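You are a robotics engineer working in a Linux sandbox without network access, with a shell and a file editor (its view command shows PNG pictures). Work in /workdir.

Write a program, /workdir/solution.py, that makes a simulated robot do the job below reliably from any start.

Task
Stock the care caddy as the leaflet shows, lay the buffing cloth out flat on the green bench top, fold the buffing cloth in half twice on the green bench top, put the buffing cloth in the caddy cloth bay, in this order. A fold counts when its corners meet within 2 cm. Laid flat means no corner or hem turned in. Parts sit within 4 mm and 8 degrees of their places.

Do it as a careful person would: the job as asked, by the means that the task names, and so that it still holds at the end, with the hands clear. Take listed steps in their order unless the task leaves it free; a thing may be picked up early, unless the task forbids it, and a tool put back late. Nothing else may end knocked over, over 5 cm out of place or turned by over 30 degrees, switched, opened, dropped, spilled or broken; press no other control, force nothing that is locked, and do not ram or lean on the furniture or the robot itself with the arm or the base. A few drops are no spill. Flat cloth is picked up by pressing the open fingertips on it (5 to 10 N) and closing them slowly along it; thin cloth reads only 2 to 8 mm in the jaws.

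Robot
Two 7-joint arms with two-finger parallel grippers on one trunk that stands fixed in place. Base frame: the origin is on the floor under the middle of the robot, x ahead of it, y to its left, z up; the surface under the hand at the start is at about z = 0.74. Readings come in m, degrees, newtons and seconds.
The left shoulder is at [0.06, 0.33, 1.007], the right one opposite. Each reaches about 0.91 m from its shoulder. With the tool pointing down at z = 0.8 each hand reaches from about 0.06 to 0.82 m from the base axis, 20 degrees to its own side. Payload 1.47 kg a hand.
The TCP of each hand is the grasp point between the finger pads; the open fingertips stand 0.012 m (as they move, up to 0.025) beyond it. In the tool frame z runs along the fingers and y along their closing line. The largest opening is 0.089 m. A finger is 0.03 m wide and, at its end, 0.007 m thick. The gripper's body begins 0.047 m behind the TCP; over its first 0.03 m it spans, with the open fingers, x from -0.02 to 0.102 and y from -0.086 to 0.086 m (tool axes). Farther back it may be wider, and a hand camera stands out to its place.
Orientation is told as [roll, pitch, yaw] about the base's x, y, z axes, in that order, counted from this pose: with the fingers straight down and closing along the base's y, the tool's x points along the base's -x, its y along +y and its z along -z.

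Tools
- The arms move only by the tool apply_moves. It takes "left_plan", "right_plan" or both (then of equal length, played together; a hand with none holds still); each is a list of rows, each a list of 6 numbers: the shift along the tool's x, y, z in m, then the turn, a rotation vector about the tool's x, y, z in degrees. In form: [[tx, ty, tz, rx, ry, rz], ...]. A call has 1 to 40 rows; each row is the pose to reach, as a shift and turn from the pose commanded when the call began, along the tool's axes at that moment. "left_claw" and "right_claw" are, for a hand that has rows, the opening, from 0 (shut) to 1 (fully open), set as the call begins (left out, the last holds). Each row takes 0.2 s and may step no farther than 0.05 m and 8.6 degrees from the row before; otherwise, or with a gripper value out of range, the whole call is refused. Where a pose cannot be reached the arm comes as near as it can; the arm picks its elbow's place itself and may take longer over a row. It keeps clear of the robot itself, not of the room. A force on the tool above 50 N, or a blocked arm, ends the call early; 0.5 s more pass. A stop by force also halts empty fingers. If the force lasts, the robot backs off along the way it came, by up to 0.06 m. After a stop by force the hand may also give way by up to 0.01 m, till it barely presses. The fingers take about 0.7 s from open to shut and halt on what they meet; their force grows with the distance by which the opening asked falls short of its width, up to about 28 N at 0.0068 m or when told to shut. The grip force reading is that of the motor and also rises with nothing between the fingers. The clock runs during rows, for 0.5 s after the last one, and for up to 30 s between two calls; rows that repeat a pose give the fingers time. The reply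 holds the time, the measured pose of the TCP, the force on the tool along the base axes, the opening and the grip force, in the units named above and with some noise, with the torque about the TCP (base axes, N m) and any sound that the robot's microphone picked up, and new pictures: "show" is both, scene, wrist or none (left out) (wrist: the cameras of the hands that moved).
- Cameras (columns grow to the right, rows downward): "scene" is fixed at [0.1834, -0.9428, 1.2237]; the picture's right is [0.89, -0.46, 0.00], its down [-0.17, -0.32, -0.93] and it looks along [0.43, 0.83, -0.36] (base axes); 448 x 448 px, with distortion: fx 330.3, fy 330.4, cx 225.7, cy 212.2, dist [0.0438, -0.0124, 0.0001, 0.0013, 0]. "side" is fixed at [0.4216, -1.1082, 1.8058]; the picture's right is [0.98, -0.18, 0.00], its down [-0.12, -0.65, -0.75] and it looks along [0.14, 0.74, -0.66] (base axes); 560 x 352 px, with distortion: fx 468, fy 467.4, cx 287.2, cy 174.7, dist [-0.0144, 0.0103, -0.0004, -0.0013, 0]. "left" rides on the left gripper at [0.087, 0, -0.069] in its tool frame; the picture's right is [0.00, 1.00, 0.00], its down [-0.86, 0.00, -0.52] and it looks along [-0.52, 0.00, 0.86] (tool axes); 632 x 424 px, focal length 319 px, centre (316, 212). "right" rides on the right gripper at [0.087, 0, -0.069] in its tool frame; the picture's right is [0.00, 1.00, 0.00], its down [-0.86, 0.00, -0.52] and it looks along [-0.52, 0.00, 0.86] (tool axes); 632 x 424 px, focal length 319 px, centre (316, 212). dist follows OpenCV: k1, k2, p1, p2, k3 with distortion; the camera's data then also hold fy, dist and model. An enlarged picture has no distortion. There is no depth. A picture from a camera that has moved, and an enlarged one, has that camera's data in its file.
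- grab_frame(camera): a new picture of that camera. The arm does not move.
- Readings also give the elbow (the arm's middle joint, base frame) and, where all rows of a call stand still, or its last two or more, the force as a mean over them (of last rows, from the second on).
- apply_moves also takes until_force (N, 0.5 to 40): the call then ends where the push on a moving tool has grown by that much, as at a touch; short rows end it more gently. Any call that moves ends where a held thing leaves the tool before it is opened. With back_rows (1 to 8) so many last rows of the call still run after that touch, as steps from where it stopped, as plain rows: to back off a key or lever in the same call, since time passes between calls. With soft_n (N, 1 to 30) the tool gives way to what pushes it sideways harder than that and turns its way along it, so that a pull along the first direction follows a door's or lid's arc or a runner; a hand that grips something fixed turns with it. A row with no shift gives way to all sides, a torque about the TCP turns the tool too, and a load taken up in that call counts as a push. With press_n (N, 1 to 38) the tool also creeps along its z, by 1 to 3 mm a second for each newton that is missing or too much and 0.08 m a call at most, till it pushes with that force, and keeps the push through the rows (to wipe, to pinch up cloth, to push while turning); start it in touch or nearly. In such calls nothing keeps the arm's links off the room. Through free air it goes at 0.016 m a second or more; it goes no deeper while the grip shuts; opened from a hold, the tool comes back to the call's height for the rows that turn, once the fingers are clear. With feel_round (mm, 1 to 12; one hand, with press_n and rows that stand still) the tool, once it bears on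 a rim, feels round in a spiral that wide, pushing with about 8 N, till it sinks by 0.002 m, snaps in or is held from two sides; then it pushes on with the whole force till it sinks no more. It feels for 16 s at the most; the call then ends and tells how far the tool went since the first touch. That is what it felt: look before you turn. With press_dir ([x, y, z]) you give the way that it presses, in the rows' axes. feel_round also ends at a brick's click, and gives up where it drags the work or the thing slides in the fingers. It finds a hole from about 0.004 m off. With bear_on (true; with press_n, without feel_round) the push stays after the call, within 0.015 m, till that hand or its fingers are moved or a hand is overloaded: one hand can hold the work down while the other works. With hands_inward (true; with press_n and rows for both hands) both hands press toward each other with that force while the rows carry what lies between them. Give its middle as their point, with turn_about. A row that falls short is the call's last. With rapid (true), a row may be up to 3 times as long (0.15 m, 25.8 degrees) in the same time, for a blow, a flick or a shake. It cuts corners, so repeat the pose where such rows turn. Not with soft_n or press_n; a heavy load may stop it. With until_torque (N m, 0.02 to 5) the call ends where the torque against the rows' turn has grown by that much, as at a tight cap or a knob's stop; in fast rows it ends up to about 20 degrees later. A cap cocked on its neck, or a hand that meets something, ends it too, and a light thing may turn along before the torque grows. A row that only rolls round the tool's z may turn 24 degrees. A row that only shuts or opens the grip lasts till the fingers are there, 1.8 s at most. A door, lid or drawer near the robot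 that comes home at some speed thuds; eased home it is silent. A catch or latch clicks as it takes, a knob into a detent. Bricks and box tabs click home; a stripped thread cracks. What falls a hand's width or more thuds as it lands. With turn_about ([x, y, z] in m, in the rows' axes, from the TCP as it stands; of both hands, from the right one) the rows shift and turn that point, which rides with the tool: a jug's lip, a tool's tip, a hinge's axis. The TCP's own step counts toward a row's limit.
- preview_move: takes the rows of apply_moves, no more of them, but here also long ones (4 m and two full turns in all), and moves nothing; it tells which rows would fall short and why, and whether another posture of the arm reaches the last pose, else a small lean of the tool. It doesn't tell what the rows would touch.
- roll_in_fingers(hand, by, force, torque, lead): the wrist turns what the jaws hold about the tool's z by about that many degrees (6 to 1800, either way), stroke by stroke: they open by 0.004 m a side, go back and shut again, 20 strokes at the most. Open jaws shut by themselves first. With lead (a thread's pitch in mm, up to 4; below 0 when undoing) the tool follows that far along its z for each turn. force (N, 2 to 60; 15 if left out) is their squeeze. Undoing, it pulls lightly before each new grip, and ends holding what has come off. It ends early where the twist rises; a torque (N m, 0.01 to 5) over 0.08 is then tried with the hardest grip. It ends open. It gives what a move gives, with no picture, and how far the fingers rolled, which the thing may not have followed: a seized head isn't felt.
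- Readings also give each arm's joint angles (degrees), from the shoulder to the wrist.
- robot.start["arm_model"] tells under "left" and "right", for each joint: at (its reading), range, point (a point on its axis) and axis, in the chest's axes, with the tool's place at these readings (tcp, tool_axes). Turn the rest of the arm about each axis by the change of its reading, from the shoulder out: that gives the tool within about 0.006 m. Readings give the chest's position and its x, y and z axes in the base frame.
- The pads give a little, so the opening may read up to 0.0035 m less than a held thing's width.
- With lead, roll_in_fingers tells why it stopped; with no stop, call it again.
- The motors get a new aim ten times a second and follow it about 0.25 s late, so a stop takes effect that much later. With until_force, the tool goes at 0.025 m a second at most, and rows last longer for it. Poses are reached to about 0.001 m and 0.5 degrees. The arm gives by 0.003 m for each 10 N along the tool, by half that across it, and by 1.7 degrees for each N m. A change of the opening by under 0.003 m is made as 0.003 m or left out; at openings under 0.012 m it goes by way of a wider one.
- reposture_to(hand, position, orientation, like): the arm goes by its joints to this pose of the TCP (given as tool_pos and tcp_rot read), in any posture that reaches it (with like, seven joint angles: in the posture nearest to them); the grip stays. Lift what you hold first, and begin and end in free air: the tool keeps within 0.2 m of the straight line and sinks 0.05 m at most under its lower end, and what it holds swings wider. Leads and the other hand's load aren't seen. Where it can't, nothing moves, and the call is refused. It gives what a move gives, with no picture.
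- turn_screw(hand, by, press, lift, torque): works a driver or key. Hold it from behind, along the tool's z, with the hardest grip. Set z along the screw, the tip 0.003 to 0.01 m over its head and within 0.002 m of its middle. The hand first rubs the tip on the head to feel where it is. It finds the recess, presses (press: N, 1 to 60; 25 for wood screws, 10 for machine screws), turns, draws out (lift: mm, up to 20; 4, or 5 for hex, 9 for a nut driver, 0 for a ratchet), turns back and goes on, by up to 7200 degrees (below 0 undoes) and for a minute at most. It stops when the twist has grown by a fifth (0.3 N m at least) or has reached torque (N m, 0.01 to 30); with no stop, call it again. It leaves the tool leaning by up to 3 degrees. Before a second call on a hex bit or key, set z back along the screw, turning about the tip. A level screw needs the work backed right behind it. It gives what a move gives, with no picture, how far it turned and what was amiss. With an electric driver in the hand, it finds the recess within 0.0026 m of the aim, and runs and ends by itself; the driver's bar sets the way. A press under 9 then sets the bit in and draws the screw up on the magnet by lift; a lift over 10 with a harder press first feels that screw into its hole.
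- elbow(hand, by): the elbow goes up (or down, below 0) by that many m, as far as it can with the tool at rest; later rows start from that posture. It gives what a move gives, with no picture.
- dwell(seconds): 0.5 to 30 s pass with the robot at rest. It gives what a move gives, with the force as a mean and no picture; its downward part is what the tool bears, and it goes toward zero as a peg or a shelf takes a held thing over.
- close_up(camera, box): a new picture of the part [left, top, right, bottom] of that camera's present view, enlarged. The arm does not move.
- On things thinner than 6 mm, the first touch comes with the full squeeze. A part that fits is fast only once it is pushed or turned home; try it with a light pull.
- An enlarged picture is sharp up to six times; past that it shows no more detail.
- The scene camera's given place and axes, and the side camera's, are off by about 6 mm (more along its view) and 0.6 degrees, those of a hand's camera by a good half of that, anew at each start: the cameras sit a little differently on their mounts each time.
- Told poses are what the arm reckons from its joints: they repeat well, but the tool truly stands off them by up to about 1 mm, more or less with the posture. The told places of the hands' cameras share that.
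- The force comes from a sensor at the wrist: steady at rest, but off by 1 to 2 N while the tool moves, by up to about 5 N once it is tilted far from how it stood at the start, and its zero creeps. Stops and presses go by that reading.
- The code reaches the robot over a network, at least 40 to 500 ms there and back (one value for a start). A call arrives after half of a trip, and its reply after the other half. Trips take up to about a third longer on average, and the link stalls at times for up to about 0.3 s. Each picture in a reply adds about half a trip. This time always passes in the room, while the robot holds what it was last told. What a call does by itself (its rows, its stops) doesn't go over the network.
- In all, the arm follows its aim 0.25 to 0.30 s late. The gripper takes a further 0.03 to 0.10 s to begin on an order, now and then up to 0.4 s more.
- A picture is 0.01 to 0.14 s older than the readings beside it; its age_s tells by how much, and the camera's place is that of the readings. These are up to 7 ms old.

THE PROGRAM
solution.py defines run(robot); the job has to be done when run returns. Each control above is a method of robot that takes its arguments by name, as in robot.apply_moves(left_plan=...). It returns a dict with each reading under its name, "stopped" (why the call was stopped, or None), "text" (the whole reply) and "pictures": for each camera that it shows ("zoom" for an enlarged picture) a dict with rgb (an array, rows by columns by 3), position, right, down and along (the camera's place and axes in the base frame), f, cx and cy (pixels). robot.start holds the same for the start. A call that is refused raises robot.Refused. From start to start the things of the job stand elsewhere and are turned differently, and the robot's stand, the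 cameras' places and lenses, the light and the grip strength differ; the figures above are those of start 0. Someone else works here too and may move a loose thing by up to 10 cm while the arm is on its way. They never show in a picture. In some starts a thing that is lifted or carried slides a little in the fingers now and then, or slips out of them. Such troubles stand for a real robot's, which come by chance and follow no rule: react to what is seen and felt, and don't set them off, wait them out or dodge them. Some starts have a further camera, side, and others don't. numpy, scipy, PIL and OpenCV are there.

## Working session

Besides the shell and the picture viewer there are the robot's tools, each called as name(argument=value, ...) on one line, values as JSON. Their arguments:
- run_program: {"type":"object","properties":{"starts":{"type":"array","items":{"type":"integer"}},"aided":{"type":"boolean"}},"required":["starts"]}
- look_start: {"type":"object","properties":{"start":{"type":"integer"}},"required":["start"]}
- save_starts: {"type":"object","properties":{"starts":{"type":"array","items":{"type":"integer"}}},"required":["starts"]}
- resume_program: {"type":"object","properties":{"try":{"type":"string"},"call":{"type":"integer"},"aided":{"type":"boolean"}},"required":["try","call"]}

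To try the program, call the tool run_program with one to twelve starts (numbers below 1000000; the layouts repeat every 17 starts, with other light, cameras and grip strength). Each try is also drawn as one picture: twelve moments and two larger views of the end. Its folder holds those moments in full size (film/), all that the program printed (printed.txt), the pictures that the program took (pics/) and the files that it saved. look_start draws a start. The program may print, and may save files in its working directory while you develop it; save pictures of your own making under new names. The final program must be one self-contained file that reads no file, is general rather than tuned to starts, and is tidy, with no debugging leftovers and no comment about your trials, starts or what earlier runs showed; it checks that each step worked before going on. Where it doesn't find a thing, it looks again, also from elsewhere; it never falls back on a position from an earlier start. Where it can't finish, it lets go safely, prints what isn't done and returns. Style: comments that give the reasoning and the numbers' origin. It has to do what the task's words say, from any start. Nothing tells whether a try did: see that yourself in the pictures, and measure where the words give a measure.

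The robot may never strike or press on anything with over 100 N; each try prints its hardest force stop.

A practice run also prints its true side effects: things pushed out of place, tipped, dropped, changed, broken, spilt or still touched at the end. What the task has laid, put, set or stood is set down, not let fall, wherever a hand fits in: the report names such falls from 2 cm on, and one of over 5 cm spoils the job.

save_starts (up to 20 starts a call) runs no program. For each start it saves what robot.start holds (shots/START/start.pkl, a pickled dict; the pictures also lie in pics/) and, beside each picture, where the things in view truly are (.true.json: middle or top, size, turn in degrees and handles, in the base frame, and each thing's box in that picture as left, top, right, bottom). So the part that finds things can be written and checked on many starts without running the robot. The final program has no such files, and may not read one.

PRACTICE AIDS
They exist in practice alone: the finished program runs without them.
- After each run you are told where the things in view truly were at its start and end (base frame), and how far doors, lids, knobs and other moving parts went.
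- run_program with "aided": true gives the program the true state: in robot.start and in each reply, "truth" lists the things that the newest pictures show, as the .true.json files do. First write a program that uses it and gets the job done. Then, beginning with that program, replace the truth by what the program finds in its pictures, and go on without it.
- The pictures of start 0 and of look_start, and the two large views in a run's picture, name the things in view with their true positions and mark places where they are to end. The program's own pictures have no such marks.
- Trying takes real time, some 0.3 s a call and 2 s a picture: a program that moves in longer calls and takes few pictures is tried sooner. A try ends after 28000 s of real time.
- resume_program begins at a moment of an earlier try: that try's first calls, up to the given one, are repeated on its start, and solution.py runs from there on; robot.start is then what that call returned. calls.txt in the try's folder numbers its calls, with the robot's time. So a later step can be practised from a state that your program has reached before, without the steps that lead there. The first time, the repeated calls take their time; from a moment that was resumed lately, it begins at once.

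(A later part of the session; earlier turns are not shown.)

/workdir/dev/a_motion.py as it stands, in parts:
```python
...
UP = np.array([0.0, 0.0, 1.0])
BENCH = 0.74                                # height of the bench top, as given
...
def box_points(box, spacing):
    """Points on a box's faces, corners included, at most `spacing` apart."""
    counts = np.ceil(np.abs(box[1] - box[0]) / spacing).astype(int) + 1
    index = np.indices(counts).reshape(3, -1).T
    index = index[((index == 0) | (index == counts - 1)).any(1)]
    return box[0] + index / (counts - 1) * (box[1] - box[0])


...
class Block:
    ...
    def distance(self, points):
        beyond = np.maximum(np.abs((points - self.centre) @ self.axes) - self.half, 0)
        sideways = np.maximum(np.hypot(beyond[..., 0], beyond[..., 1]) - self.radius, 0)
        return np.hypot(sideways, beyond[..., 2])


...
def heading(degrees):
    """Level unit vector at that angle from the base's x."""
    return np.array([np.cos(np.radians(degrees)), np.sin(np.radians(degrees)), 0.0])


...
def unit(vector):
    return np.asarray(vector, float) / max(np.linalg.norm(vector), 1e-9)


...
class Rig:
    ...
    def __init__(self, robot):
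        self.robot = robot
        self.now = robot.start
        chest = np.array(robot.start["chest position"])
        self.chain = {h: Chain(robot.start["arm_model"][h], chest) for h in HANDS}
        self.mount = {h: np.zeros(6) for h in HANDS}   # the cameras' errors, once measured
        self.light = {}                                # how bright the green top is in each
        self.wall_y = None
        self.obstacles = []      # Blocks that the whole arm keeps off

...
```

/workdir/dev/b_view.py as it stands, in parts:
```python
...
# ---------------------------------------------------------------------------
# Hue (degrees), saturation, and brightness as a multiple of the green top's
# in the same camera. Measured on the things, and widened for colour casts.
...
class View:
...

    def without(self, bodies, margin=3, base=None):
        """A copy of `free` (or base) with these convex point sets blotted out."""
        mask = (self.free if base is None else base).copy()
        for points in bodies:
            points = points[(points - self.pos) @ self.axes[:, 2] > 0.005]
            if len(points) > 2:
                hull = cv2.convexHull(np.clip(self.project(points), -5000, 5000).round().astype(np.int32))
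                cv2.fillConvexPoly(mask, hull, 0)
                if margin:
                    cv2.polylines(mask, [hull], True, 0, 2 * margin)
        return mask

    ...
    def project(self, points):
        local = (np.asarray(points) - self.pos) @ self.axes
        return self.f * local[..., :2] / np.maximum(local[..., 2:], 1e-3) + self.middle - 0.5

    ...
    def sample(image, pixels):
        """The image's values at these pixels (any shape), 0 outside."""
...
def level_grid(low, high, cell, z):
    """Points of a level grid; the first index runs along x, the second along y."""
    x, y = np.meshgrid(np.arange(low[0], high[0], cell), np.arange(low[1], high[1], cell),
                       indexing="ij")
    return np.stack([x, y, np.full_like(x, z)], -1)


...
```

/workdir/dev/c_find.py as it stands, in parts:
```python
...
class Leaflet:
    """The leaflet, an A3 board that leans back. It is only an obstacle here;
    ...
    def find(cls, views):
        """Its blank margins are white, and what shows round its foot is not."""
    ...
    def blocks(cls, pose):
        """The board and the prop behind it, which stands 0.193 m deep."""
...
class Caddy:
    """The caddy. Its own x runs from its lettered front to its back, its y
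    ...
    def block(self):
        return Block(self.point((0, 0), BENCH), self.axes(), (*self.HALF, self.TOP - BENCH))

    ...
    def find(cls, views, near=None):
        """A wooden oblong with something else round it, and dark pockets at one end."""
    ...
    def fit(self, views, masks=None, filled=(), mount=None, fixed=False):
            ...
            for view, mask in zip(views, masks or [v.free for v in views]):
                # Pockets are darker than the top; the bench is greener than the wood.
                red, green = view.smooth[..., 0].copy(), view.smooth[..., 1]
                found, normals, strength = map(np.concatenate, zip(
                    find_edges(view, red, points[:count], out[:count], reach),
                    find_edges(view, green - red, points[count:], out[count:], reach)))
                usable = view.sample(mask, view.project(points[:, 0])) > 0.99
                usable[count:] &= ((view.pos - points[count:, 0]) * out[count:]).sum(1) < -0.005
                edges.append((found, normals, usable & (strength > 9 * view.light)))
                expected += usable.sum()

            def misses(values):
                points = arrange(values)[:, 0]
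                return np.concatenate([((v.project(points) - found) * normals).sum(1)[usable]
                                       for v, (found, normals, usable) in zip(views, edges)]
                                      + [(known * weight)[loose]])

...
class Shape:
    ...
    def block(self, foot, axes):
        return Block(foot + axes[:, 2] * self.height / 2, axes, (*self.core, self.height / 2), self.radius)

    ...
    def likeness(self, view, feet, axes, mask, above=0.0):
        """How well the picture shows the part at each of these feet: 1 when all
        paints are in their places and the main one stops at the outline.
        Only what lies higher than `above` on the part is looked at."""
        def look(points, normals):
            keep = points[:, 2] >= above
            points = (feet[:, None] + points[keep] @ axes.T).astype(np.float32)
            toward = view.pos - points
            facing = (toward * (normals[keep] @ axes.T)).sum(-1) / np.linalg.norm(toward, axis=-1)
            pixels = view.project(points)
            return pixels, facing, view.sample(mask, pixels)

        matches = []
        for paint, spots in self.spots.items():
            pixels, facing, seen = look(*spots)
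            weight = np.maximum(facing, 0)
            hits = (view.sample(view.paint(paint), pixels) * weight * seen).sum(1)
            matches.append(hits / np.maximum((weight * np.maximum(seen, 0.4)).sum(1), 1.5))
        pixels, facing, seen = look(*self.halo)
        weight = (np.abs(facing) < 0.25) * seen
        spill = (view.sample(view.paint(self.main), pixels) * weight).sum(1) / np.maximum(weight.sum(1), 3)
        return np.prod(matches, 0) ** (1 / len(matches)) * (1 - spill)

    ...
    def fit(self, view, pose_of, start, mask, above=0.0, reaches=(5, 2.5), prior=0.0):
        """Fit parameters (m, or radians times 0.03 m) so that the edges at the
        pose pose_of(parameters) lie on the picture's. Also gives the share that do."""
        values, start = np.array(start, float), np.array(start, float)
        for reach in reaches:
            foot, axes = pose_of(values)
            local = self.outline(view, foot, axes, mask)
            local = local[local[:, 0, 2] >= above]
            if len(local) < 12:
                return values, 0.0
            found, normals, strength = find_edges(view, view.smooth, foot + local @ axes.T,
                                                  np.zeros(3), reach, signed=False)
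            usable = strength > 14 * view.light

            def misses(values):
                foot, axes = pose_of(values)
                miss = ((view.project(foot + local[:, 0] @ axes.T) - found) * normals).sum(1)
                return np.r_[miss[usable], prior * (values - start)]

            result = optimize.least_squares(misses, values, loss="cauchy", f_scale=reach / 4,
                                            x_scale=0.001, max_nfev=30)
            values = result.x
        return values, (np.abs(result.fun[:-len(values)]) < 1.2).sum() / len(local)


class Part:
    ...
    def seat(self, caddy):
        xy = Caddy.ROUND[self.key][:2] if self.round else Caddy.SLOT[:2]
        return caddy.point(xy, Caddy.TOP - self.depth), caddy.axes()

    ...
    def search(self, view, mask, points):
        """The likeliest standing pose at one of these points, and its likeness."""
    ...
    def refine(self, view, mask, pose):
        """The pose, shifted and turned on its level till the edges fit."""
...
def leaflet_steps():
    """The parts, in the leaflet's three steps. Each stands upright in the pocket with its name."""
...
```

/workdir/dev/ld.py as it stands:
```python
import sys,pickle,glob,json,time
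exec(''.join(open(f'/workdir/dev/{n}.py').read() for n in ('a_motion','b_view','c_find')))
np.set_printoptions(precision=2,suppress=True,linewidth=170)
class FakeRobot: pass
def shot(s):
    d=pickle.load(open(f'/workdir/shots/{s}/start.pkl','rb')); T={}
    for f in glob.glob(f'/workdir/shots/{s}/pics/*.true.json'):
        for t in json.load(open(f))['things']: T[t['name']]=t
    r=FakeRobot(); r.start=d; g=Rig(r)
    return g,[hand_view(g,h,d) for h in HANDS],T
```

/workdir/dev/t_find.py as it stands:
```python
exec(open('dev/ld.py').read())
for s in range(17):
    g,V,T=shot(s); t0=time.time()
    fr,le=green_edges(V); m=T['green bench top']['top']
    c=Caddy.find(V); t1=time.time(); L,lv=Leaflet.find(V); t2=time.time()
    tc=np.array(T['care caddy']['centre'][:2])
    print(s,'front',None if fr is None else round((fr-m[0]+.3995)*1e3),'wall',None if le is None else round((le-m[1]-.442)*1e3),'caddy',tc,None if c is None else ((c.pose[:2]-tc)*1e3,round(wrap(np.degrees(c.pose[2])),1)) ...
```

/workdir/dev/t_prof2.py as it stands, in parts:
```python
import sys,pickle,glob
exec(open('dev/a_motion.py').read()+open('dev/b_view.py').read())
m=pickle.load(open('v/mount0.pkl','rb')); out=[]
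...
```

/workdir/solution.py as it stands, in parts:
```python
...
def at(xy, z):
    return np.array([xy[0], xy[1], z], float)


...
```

View /workdir/v/a.png

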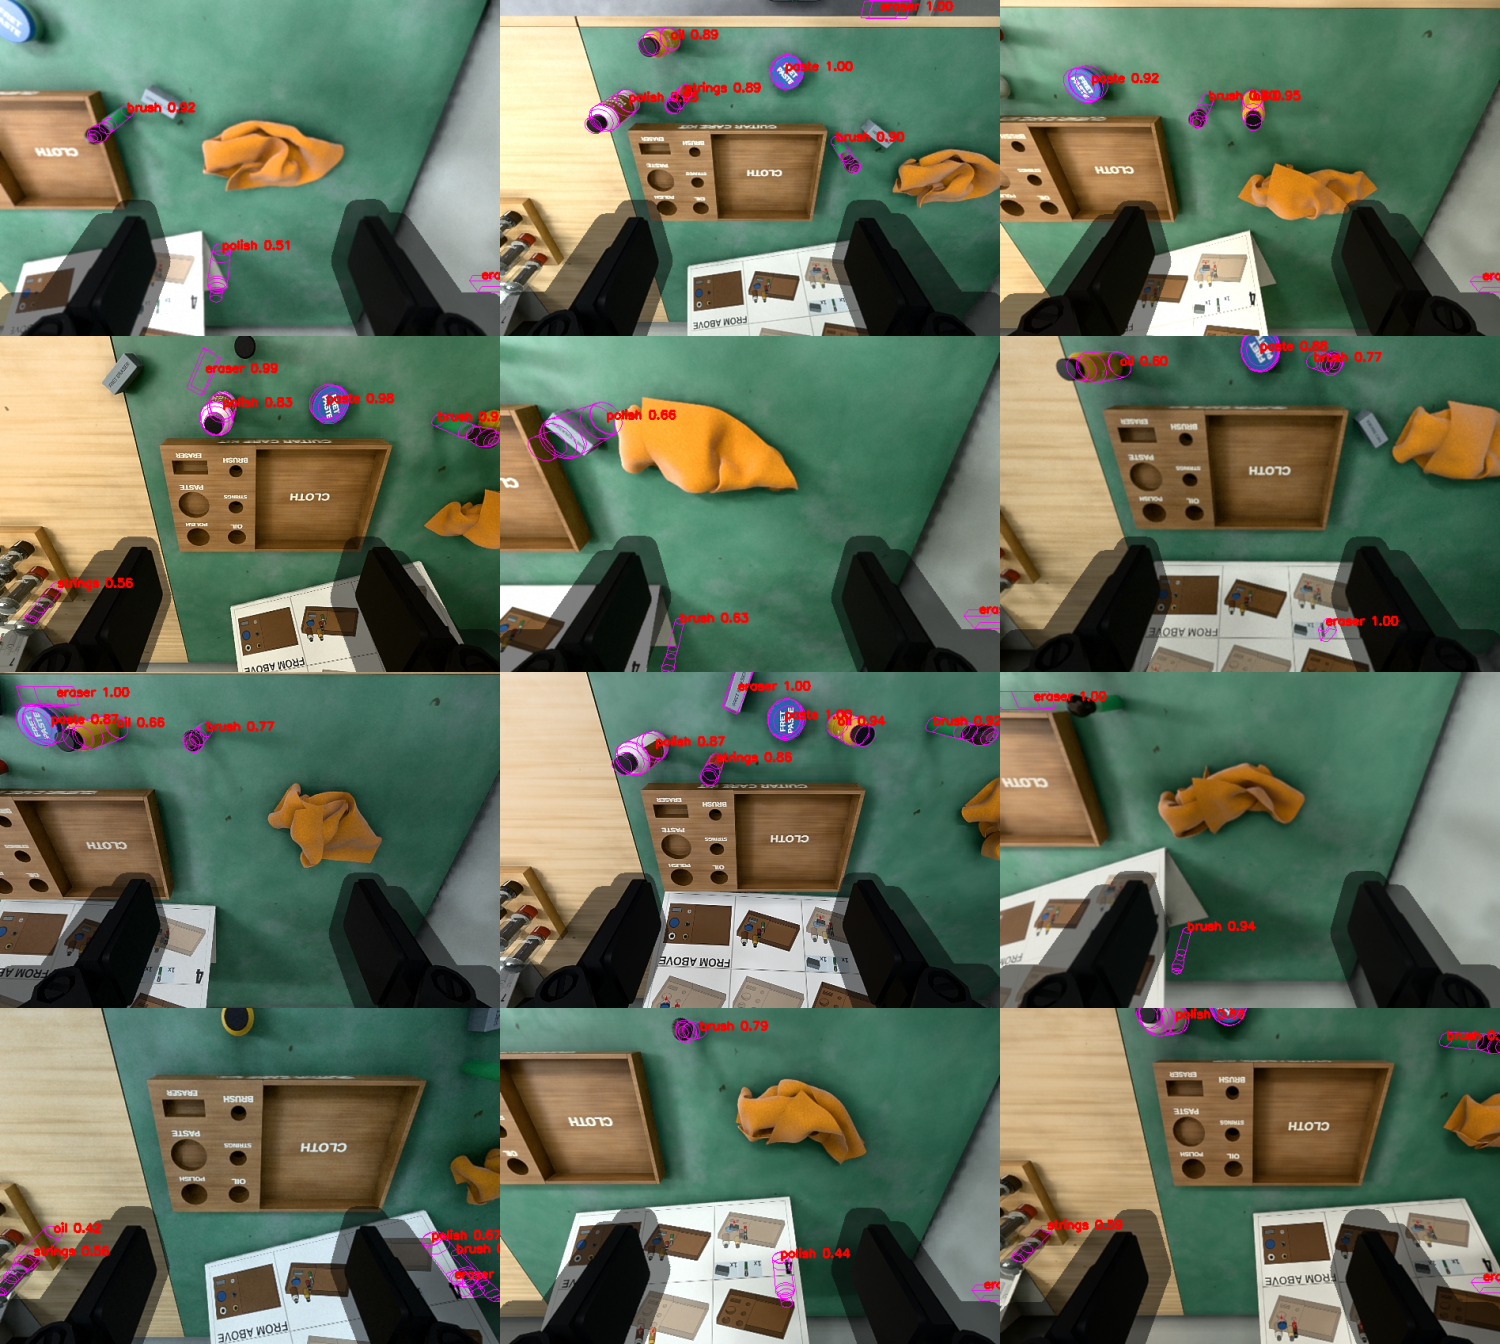

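```bash
cd /workdir && cat > dev/t_col2.py <<'E'
exec(open('dev/ld.py').read())
S={}
for s in range(17):
    g,V,T=shot(s)
    for v in V:
        gm=(v.hue>120)&(v.hue<180)&(v.saturation>0.25)&(v.value>0.3); med=np.median(v.smooth[gm],0)
        im=v.smooth/med*np.array([0.6,1,0.8],np.float32)
        hsv=cv2.cvtColor(im.astype(np.float32),cv2.COLOR_RGB2HSV); hsv[...,0][hsv[...,0]>330]-=360
        def add(n,P,all=False):
            u=v.project(np.array(P))
            if (v.sample(v.free,u)>.99).all():
                a=v.sample(hsv,u.reshape(-1,2).round()); S.setdefault(n,[]).extend(a if all else [np.median(a,0)])
        S.setdefault('matraw',[]).append(med/med[1])
        def side(n,r,z):
            c=np.array(T[n]['centre']); return [at(c,.74+z)+r*unit(at(v.pos-c,0))]
        def top(n,z,r=0): c=np.array(T[n]['centre']); return [at(c,.74+z)+r*heading(a) for a in range(0,360,40)]
        add('polish white',side('guitar polish bottle',.018,.085)); add('cap',top('guitar polish bottle',.112))
        add('oil',side('lemon oil bottle',.014,.07)); add('stick',side('string cleaner stick',.011,.02))
        add('tin',top('fret paste tin',.026,.019)); add('eraser',top('fret eraser',.028,.005))
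        add('handle',side('dusting brush',.009,.035)); add('head',top('dusting brush',.09,.004))
        c=np.array(T['care caddy']['centre']); add('caddy',[at(c,.774)+[-.03,-.093,0]]); add('bay',[at(c,.746)+[.04,.06,0]])
        add('cloth',top('buffing cloth',.035,.015),True); add('table',[at(c,.74)+[0,-.26,0]])
        m=ndimage.binary_erosion(ndimage.binary_closing((v.hue>110)&(v.hue<185)&(v.saturation>0.15)&(v.free>0),iterations=2),iterations=8)
        S.setdefault('mat',[]).extend(hsv[m][::50])
for n,a in S.items():
    a=np.array(a); print(f'{n:13}',len(a),*[np.percentile(a[:,k],[0.5,10,50,90,99.5]) for k in range(3)])
E
python3 dev/t_col2.py
```

```text
matraw        34 [0.52 0.55 0.6  0.64 0.65] [1. 1. 1. 1. 1.] [0.71 0.73 0.79 0.84 0.86]
eraser        18 [ 47.49 193.79 206.78 222.73 239.83] [0.07 0.1  0.14 0.16 0.38] [0.46 1.22 1.52 1.71 1.75]
handle        31 [140.85 142.14 145.12 147.01 147.57] [0.7  0.74 0.81 0.9  0.9 ] [0.61 0.7  0.97 1.21 1.29]
head          23 [18.27 23.79 34.35 43.6  52.65] [0.09 0.22 0.36 0.54 0.74] [0.14 0.21 0.36 0.47 0.53]
bay           32 [25.45 26.97 30.73 33.09 36.1 ] [0.43 0.45 0.5  0.57 0.59] [1.33 1.35 1.45 1.63 1.76]
cloth         216 [23.85 28.43 32.23 34.64 36.06] [0.46 0.66 0.83 0.88 0.99] [0.81 1.2  1.64 1.97 2.25]
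mat           58872 [140.01 147.6  150.28 152.84 159.42] [0.21 0.3  0.4  0.48 0.66] [0.54 0.79 1.02 1.26 1.52]
polish white  13 [ 15.59  19.87  34.6  168.07 272.83] [0.01 0.02 0.09 0.51 0.76] [0.67 1.31 1.85 2.41 2.5 ]
cap           13 [ 33.37  38.27 214.13 287.05 307.39] [0.02 0.03 0.1  0.35 0.47] [0.12 0.14 0.24 0.38 0.51]
oil           19 [39.54 40.71 43.53 47.71 48.12] [0.6  0.73 0.84 0.93 0.97] [0.92 1.22 1.86 2.23 2.43]
stick         14 [  7.35   9.1   11.81  35.83 269.56] [0.1  0.56 0.88 0.95 0.96] [0.21 0.41 1.03 1.32 1.52]
tin           23 [209.18 210.27 212.38 213.64 214.36] [0.43 0.61 0.69 0.77 0.8 ] [1.21 1.41 1.56 1.73 1.88]
caddy         20 [23.99 25.15 28.88 31.72 33.16] [0.42 0.46 0.53 0.55 0.56] [1.26 1.31 1.48 1.63 1.7 ]
table         14 [25.87 27.59 32.44 41.32 49.94] [0.21 0.3  0.35 0.38 0.39] [1.95 1.96 2.14 2.37 2.46]
```

```bash
cd /workdir && python3 - <<'E'
s=open('dev/b_view.py').read()
a=s.index('# Hue (degrees)'); b=s.index('    def without')
s=s[:a]+'''# Each camera has its own cast and brightness, so pictures are scaled till the
# green top has this colour. The paints are ranges of hue (degrees), saturation
# and brightness after that, measured on the things and widened for shadows.
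GREEN_TOP = np.array([0.6, 1.0, 0.8], np.float32)
PAINTS = {
    "green": ((128, 172), (0.16, 0.72), (0.20, 1.9)),
    "wood": ((18, 42), (0.38, 0.70), (0.45, 2.3)),
    "orange": ((16, 39), (0.60, 1.00), (0.55, 9.0)),
    "yellow": ((38, 62), (0.55, 1.00), (0.70, 9.0)),
    "red": ((-15, 19), (0.62, 1.00), (0.45, 9.0)),
    "blue": ((198, 230), (0.40, 1.00), (0.55, 9.0)),
    "emerald": ((130, 156), (0.63, 1.00), (0.45, 2.2)),
    "grey": ((172, 260), (0.04, 0.36), (0.45, 2.1)),
    "white": ((-30, 330), (0.00, 0.20), (1.05, 9.0)),
    "black": ((-30, 330), (0.00, 1.00), (0.00, 0.62)),
}


class View:
    """A picture with its camera. `mount` is how the hand camera truly sits
    against its told place: a shift (m) and a turn (radians) in its own axes.
    `light` is the green top's colour in this camera, if already known."""

    def __init__(self, picture, mount=np.zeros(6), light=None):
        self.rgb = np.ascontiguousarray(picture["rgb"])
        self.f, self.middle = picture["f"], np.array([picture["cx"], picture["cy"]])
        axes = np.column_stack([picture["right"], picture["down"], picture["along"]])
        self.told = np.array(picture["position"]), Rotation.from_matrix(axes).as_matrix()
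        self.seat(mount)
        smooth = cv2.GaussianBlur(self.rgb.astype(np.float32), (0, 0), 0.8)    # against the grain
        if light is None:
            hue, saturation, value = cv2.split(cv2.cvtColor(smooth, cv2.COLOR_RGB2HSV))
            green = (hue > 115) & (hue < 180) & (saturation > 0.25) & (value > 40)
            light = np.median(smooth[green], 0) if green.mean() > 0.05 else None
        self.light = light
        self.smooth = smooth / 115 if light is None else smooth / light * GREEN_TOP
        self.hue, self.saturation, self.value = cv2.split(cv2.cvtColor(self.smooth, cv2.COLOR_RGB2HSV))
        self.hue[self.hue > 330] -= 360
        self.free = np.ones(self.hue.shape, np.float32)    # 0 where the hand hides the room
        self.painted = {}

    def paint(self, name):
        """1 where the picture has that colour, else 0."""
        if name not in self.painted:
            mask = self.free > 0
            for channel, (low, high) in zip((self.hue, self.saturation, self.value), PAINTS[name]):
                mask &= (channel >= low) & (channel <= high)
            if name == "black":            # as against the green top in deep shadow
                mask &= (self.hue < 128) | (self.hue > 172) | (self.saturation < 0.35)
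            self.painted[name] = mask.astype(np.float32)
        return self.painted[name]

'''+s[b:]
open('dev/b_view.py','w').write(s)
s=open('dev/c_find.py').read()
s=s.replace('strength > 9 * view.light','strength > 0.035').replace('strength > 14 * view.light','strength > 0.055')
s=s.replace('''        weight = (np.abs(facing) < 0.25) * seen
        spill = (view.sample(view.paint(self.main), pixels) * weight).sum(1) / np.maximum(weight.sum(1), 3)
''','''        grazing = np.abs(facing) < 0.25
        spill = seen * view.sample(view.paint(self.main), pixels) + 0.4 * (1 - seen)
        spill = (spill * grazing).sum(1) / np.maximum(grazing.sum(1), 1)
''')
open('dev/c_find.py','w').write(s)
s=open('dev/a_motion.py').read()
s=s.replace("# how bright the green top is in each","# the green top's colour in each")
open('dev/a_motion.py','w').write(s)
E
cat > dev/t_item.py <<'E'
exec(open('dev/ld.py').read())
parts=sum(leaflet_steps(),[])
for s in range(17):
    g,V,T=shot(s); t0=time.time()
    c=Caddy.find(V); L,lv=Leaflet.find(V)
    G=level_grid((0.15,-0.55),(0.8,0.45),0.004,BENCH).reshape(-1,3)
    G=G[(c.block().distance(G)>0.008)]
    line=f'{s:2} '
    for p in parts:
        tc=at(T[p.name]['centre'],BENCH)
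        for v in V:
            m=v.without([b.centre+box_points(np.array([-b.half,b.half]),0.5)@b.axes.T for b in Leaflet.blocks(L)])
            pose,val=p.search(v,m,G); ag=0
            if val>0.3: pose,ag=p.refine(v,m,pose)
            u=v.project([tc,tc+UP*p.shape.height]); vis=v.sample(v.free,u).sum()
            e=999 if pose is None else np.linalg.norm(pose[0]-tc)*1e3
            line+=f'{val*100:3.0f}/{ag*100:3.0f}{"*" if e<14 else ("!" if vis>1.5 else " ")} '
        line+='| '
    print(line,round(time.time()-t0,1))
E
python3 dev/t_item.py; python3 dev/t_find.py | cut -c1-200
```

```text
 0   0/  0   86/ 64* |   3/  0   90/ 90* |   9/  0! 100/ 70* |   0/  0   82/ 89* |  97/ 68* 100/ 97* |  92/ 66*  91/ 80* |  0.7
 1  30/  0   91/ 80* |   8/  0   95/ 93* |  93/ 50*  99/ 82* |   0/  0   89/ 93* |  67/ 27*  96/  0  |  53/ 48*  91/ 89* |  0.8
 2  16/  0   81/ 75* |  92/ 81*  83/ 78* |   0/  0   99/ 56* |   0/  0   83/ 79* |  93/ 50* 100/ 67* |  82/ 91*  39/ 75* |  0.9
 3  24/  0   13/  0  |  81/ 93*  71/ 88* |  98/ 63*   0/  0  |   0/  0   59/ 94* |  66/ 31   81/ 36* |  77/ 82*  88/ 80* |  0.6
 4  43/ 23   84/ 85* |  94/ 88*  22/  0  |  96/ 54* 100/ 55* |   0/  0    0/  0! |  26/  0   88/ 48* |  78/ 66*  82/ 88* |  0.6
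 5  61/ 24   16/  0  |   7/  0   60/ 26* |   0/  0   73/ 78* |   0/  0    0/  0  |  94/ 38*  99/ 42* |  13/  0   73/ 66* |  0.6
 6  11/  0   85/ 81* |   3/  0    0/  0  |  99/ 60*   0/  0  |   0/  0    0/  0  |  87/ 12  100/ 80* |  86/ 80*  26/  0  |  0.5
 7  35/ 23   63/ 62* |  13/  0   15/  0  |  99/ 59*   0/  0  |   0/  0   27/  0  |  73/ 22!  70/ 66* |  84/ 90*   0/  0  |  0.5
 8   3/  0   88/ 82* |  85/ 81*  94/ 86* |  66/ 46* 100/ 63* |   0/  0   80/ 78* |  64/ 20   91/ 12* |  80/ 71*  80/ 76* |  0.6
 9  10/  0   32/ 21  |   5/  0   87/ 82* |  97/ 54*  99/ 51* |   0/  0   74/ 72* |  27/  0   99/ 34* |  10/  0   27/  0* |  0.5
10  13/  0   91/ 84* |  10/  0   93/ 93* |  99/ 50*  98/ 77* |   0/  0   85/ 91* |  89/ 14  100/  0! |  40/ 60*  58/ 76* |  1.3
11  31/ 17   74/ 70* |  12/  0   93/ 75* | 100/ 67*  97/ 50* |   0/  0   80/ 70* |  57/ 33   92/ 23* |  85/ 84*  83/ 75* |  0.6
12   0/  0   13/  0  |  10/  0   64/ 89* |   0/  0    0/  0  |   0/  0   51/ 35  |   0/  0   64/ 39  |  88/ 72*  17/  0  |  0.4
13   0/  0   85/ 82* |   5/  0   93/ 87* |  97/ 55*  99/ 82* |   0/  0   80/ 89* |  81/ 41  100/ 72* |  86/ 83*  95/ 88* |  0.8
14  17/  0   84/ 78* |   0/  0   95/ 85* | 100/ 72* 100/ 61* |   0/  0   77/ 88* |  95/ 11  100/  0! |  85/ 76*  89/ 82* |  1.0
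15  46/ 11   52/ 59* |   3/  0    6/  0  |   0/  0   25/  0* |   0/  0    1/  0  |   0/  0   64/ 56  |  71/ 65*  69/ 44* |  0.6
16  23/  0   87/ 54* |  82/ 80*  69/ 78* |  97/ 60* 100/ 55* |  78/ 77*  92/ 76* |  66/ 36! 100/ 75* |  86/ 81*  91/ 83* |  0.9
0 front 12 wall 13 caddy [ 0.53 -0.2 ] (array([-0. ,  2.5]), np.float64(-0.4)) leaf (array([0.23, 0.08]), 14) 1.65 None 0.2 0.1
1 front 3 wall 3 caddy [ 0.63 -0.2 ] (array([-4. , -0.5]), np.float64(1.0)) leaf (array([0.2, 0.2]), 22) 1.1 None 0.2 0.1
2 front 13 wall 3 caddy [ 0.58 -0.2 ] (array([-0.5,  5.5]), np.float64(-0.4)) leaf (array([0.21, 0.18]), -9) 1.85 None 0.1 0.1
3 front 88 wall 3 caddy [ 0.53 -0.2 ] (array([-4.5, -2. ]), np.float64(0.3)) leaf (array([0.22, 0.13]), -16) 1.82 None 0.2 0.1
4 front None wall 8 caddy [ 0.53 -0.2 ] (array([-6. ,  2.5]), np.float64(0.0)) leaf (array([0.22, 0.11]), 21) 1.71 None 0.2 0.1
5 front 108 wall 8 caddy [ 0.53 -0.15] (array([-4.5,  2. ]), np.float64(-0.3)) leaf (array([0.21, 0.18]), -1) 1.04 (array([0.21, 0.05]), 0.0) 0.3 0.1
6 front 8 wall 13 caddy [ 0.63 -0.2 ] (array([ 0.5, -8. ]), np.float64(0.0)) leaf (array([0.22, 0.18]), 11) 1.6 None 0.2 0.1
7 front 108 wall 3 caddy [ 0.53 -0.1 ] (array([-3., -6.]), np.float64(0.0)) leaf (array([0.21, 0.04]), 0) 1.29 (array([0.21, 0.05]), 1.0) 0.2 0.1
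8 front None wall 8 caddy [ 0.58 -0.15] (array([-8. ,  3.5]), np.float64(0.4)) leaf (array([0.13, 0.04]), -2) 1.5 (array([0.13, 0.03]), -4.0) 0.2 0.1
9 front None wall -2 caddy [ 0.53 -0.2 ] (array([-4.5,  2.5]), np.float64(-0.4)) leaf (array([0.16, 0.11]), 6) 1.08 (array([0.18, 0.03]), 6.0) 0.2 0.1
10 front 13 wall 13 caddy [ 0.68 -0.2 ] (array([ 4.5, -0.5]), np.float64(-0.4)) leaf (array([0.2 , 0.06]), 13) 0.86 None 0.2 0.1
11 front None wall 13 caddy [ 0.63 -0.1 ] (array([-7.,  0.]), np.float64(-0.7)) leaf (array([0.21, 0.18]), 14) 1.35 None 0.2 0.1
12 front None wall 13 caddy [ 0.53 -0.  ] (array([-1.5,  2. ]), np.float64(0.0)) leaf (array([0.19, 0.07]), 18) 1.72 (array([0.19, 0.06]), 20.0) 0.2 0.1
13 front 13 wall 3 caddy [ 0.63 -0.1 ] (array([0.5, 1.5]), np.float64(-0.7)) leaf (array([0.19, 0.09]), 3) 1.53 None 0.2 0.1
14 front 3 wall 18 caddy [ 0.68 -0.2 ] (array([-7.5,  1. ]), np.float64(0.3)) leaf (array([0.18, 0.19]), -7) 1.63 None 0.2 0.1
15 front 123 wall 13 caddy [ 0.48 -0.15] (array([ 0.5, -5.5]), np.float64(0.0)) leaf (array([0.17, 0.18]), 6) 1.7 (array([0.17, 0.19]), 5.0) 0.2 0.1
16 front 8 wall 8 caddy [ 0.68 -0.2 ] (array([-1.5,  1. ]), np.float64(-0.4)) leaf (array([0.22, 0.19]), 3) 1.56 None 0.2 0.1
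```

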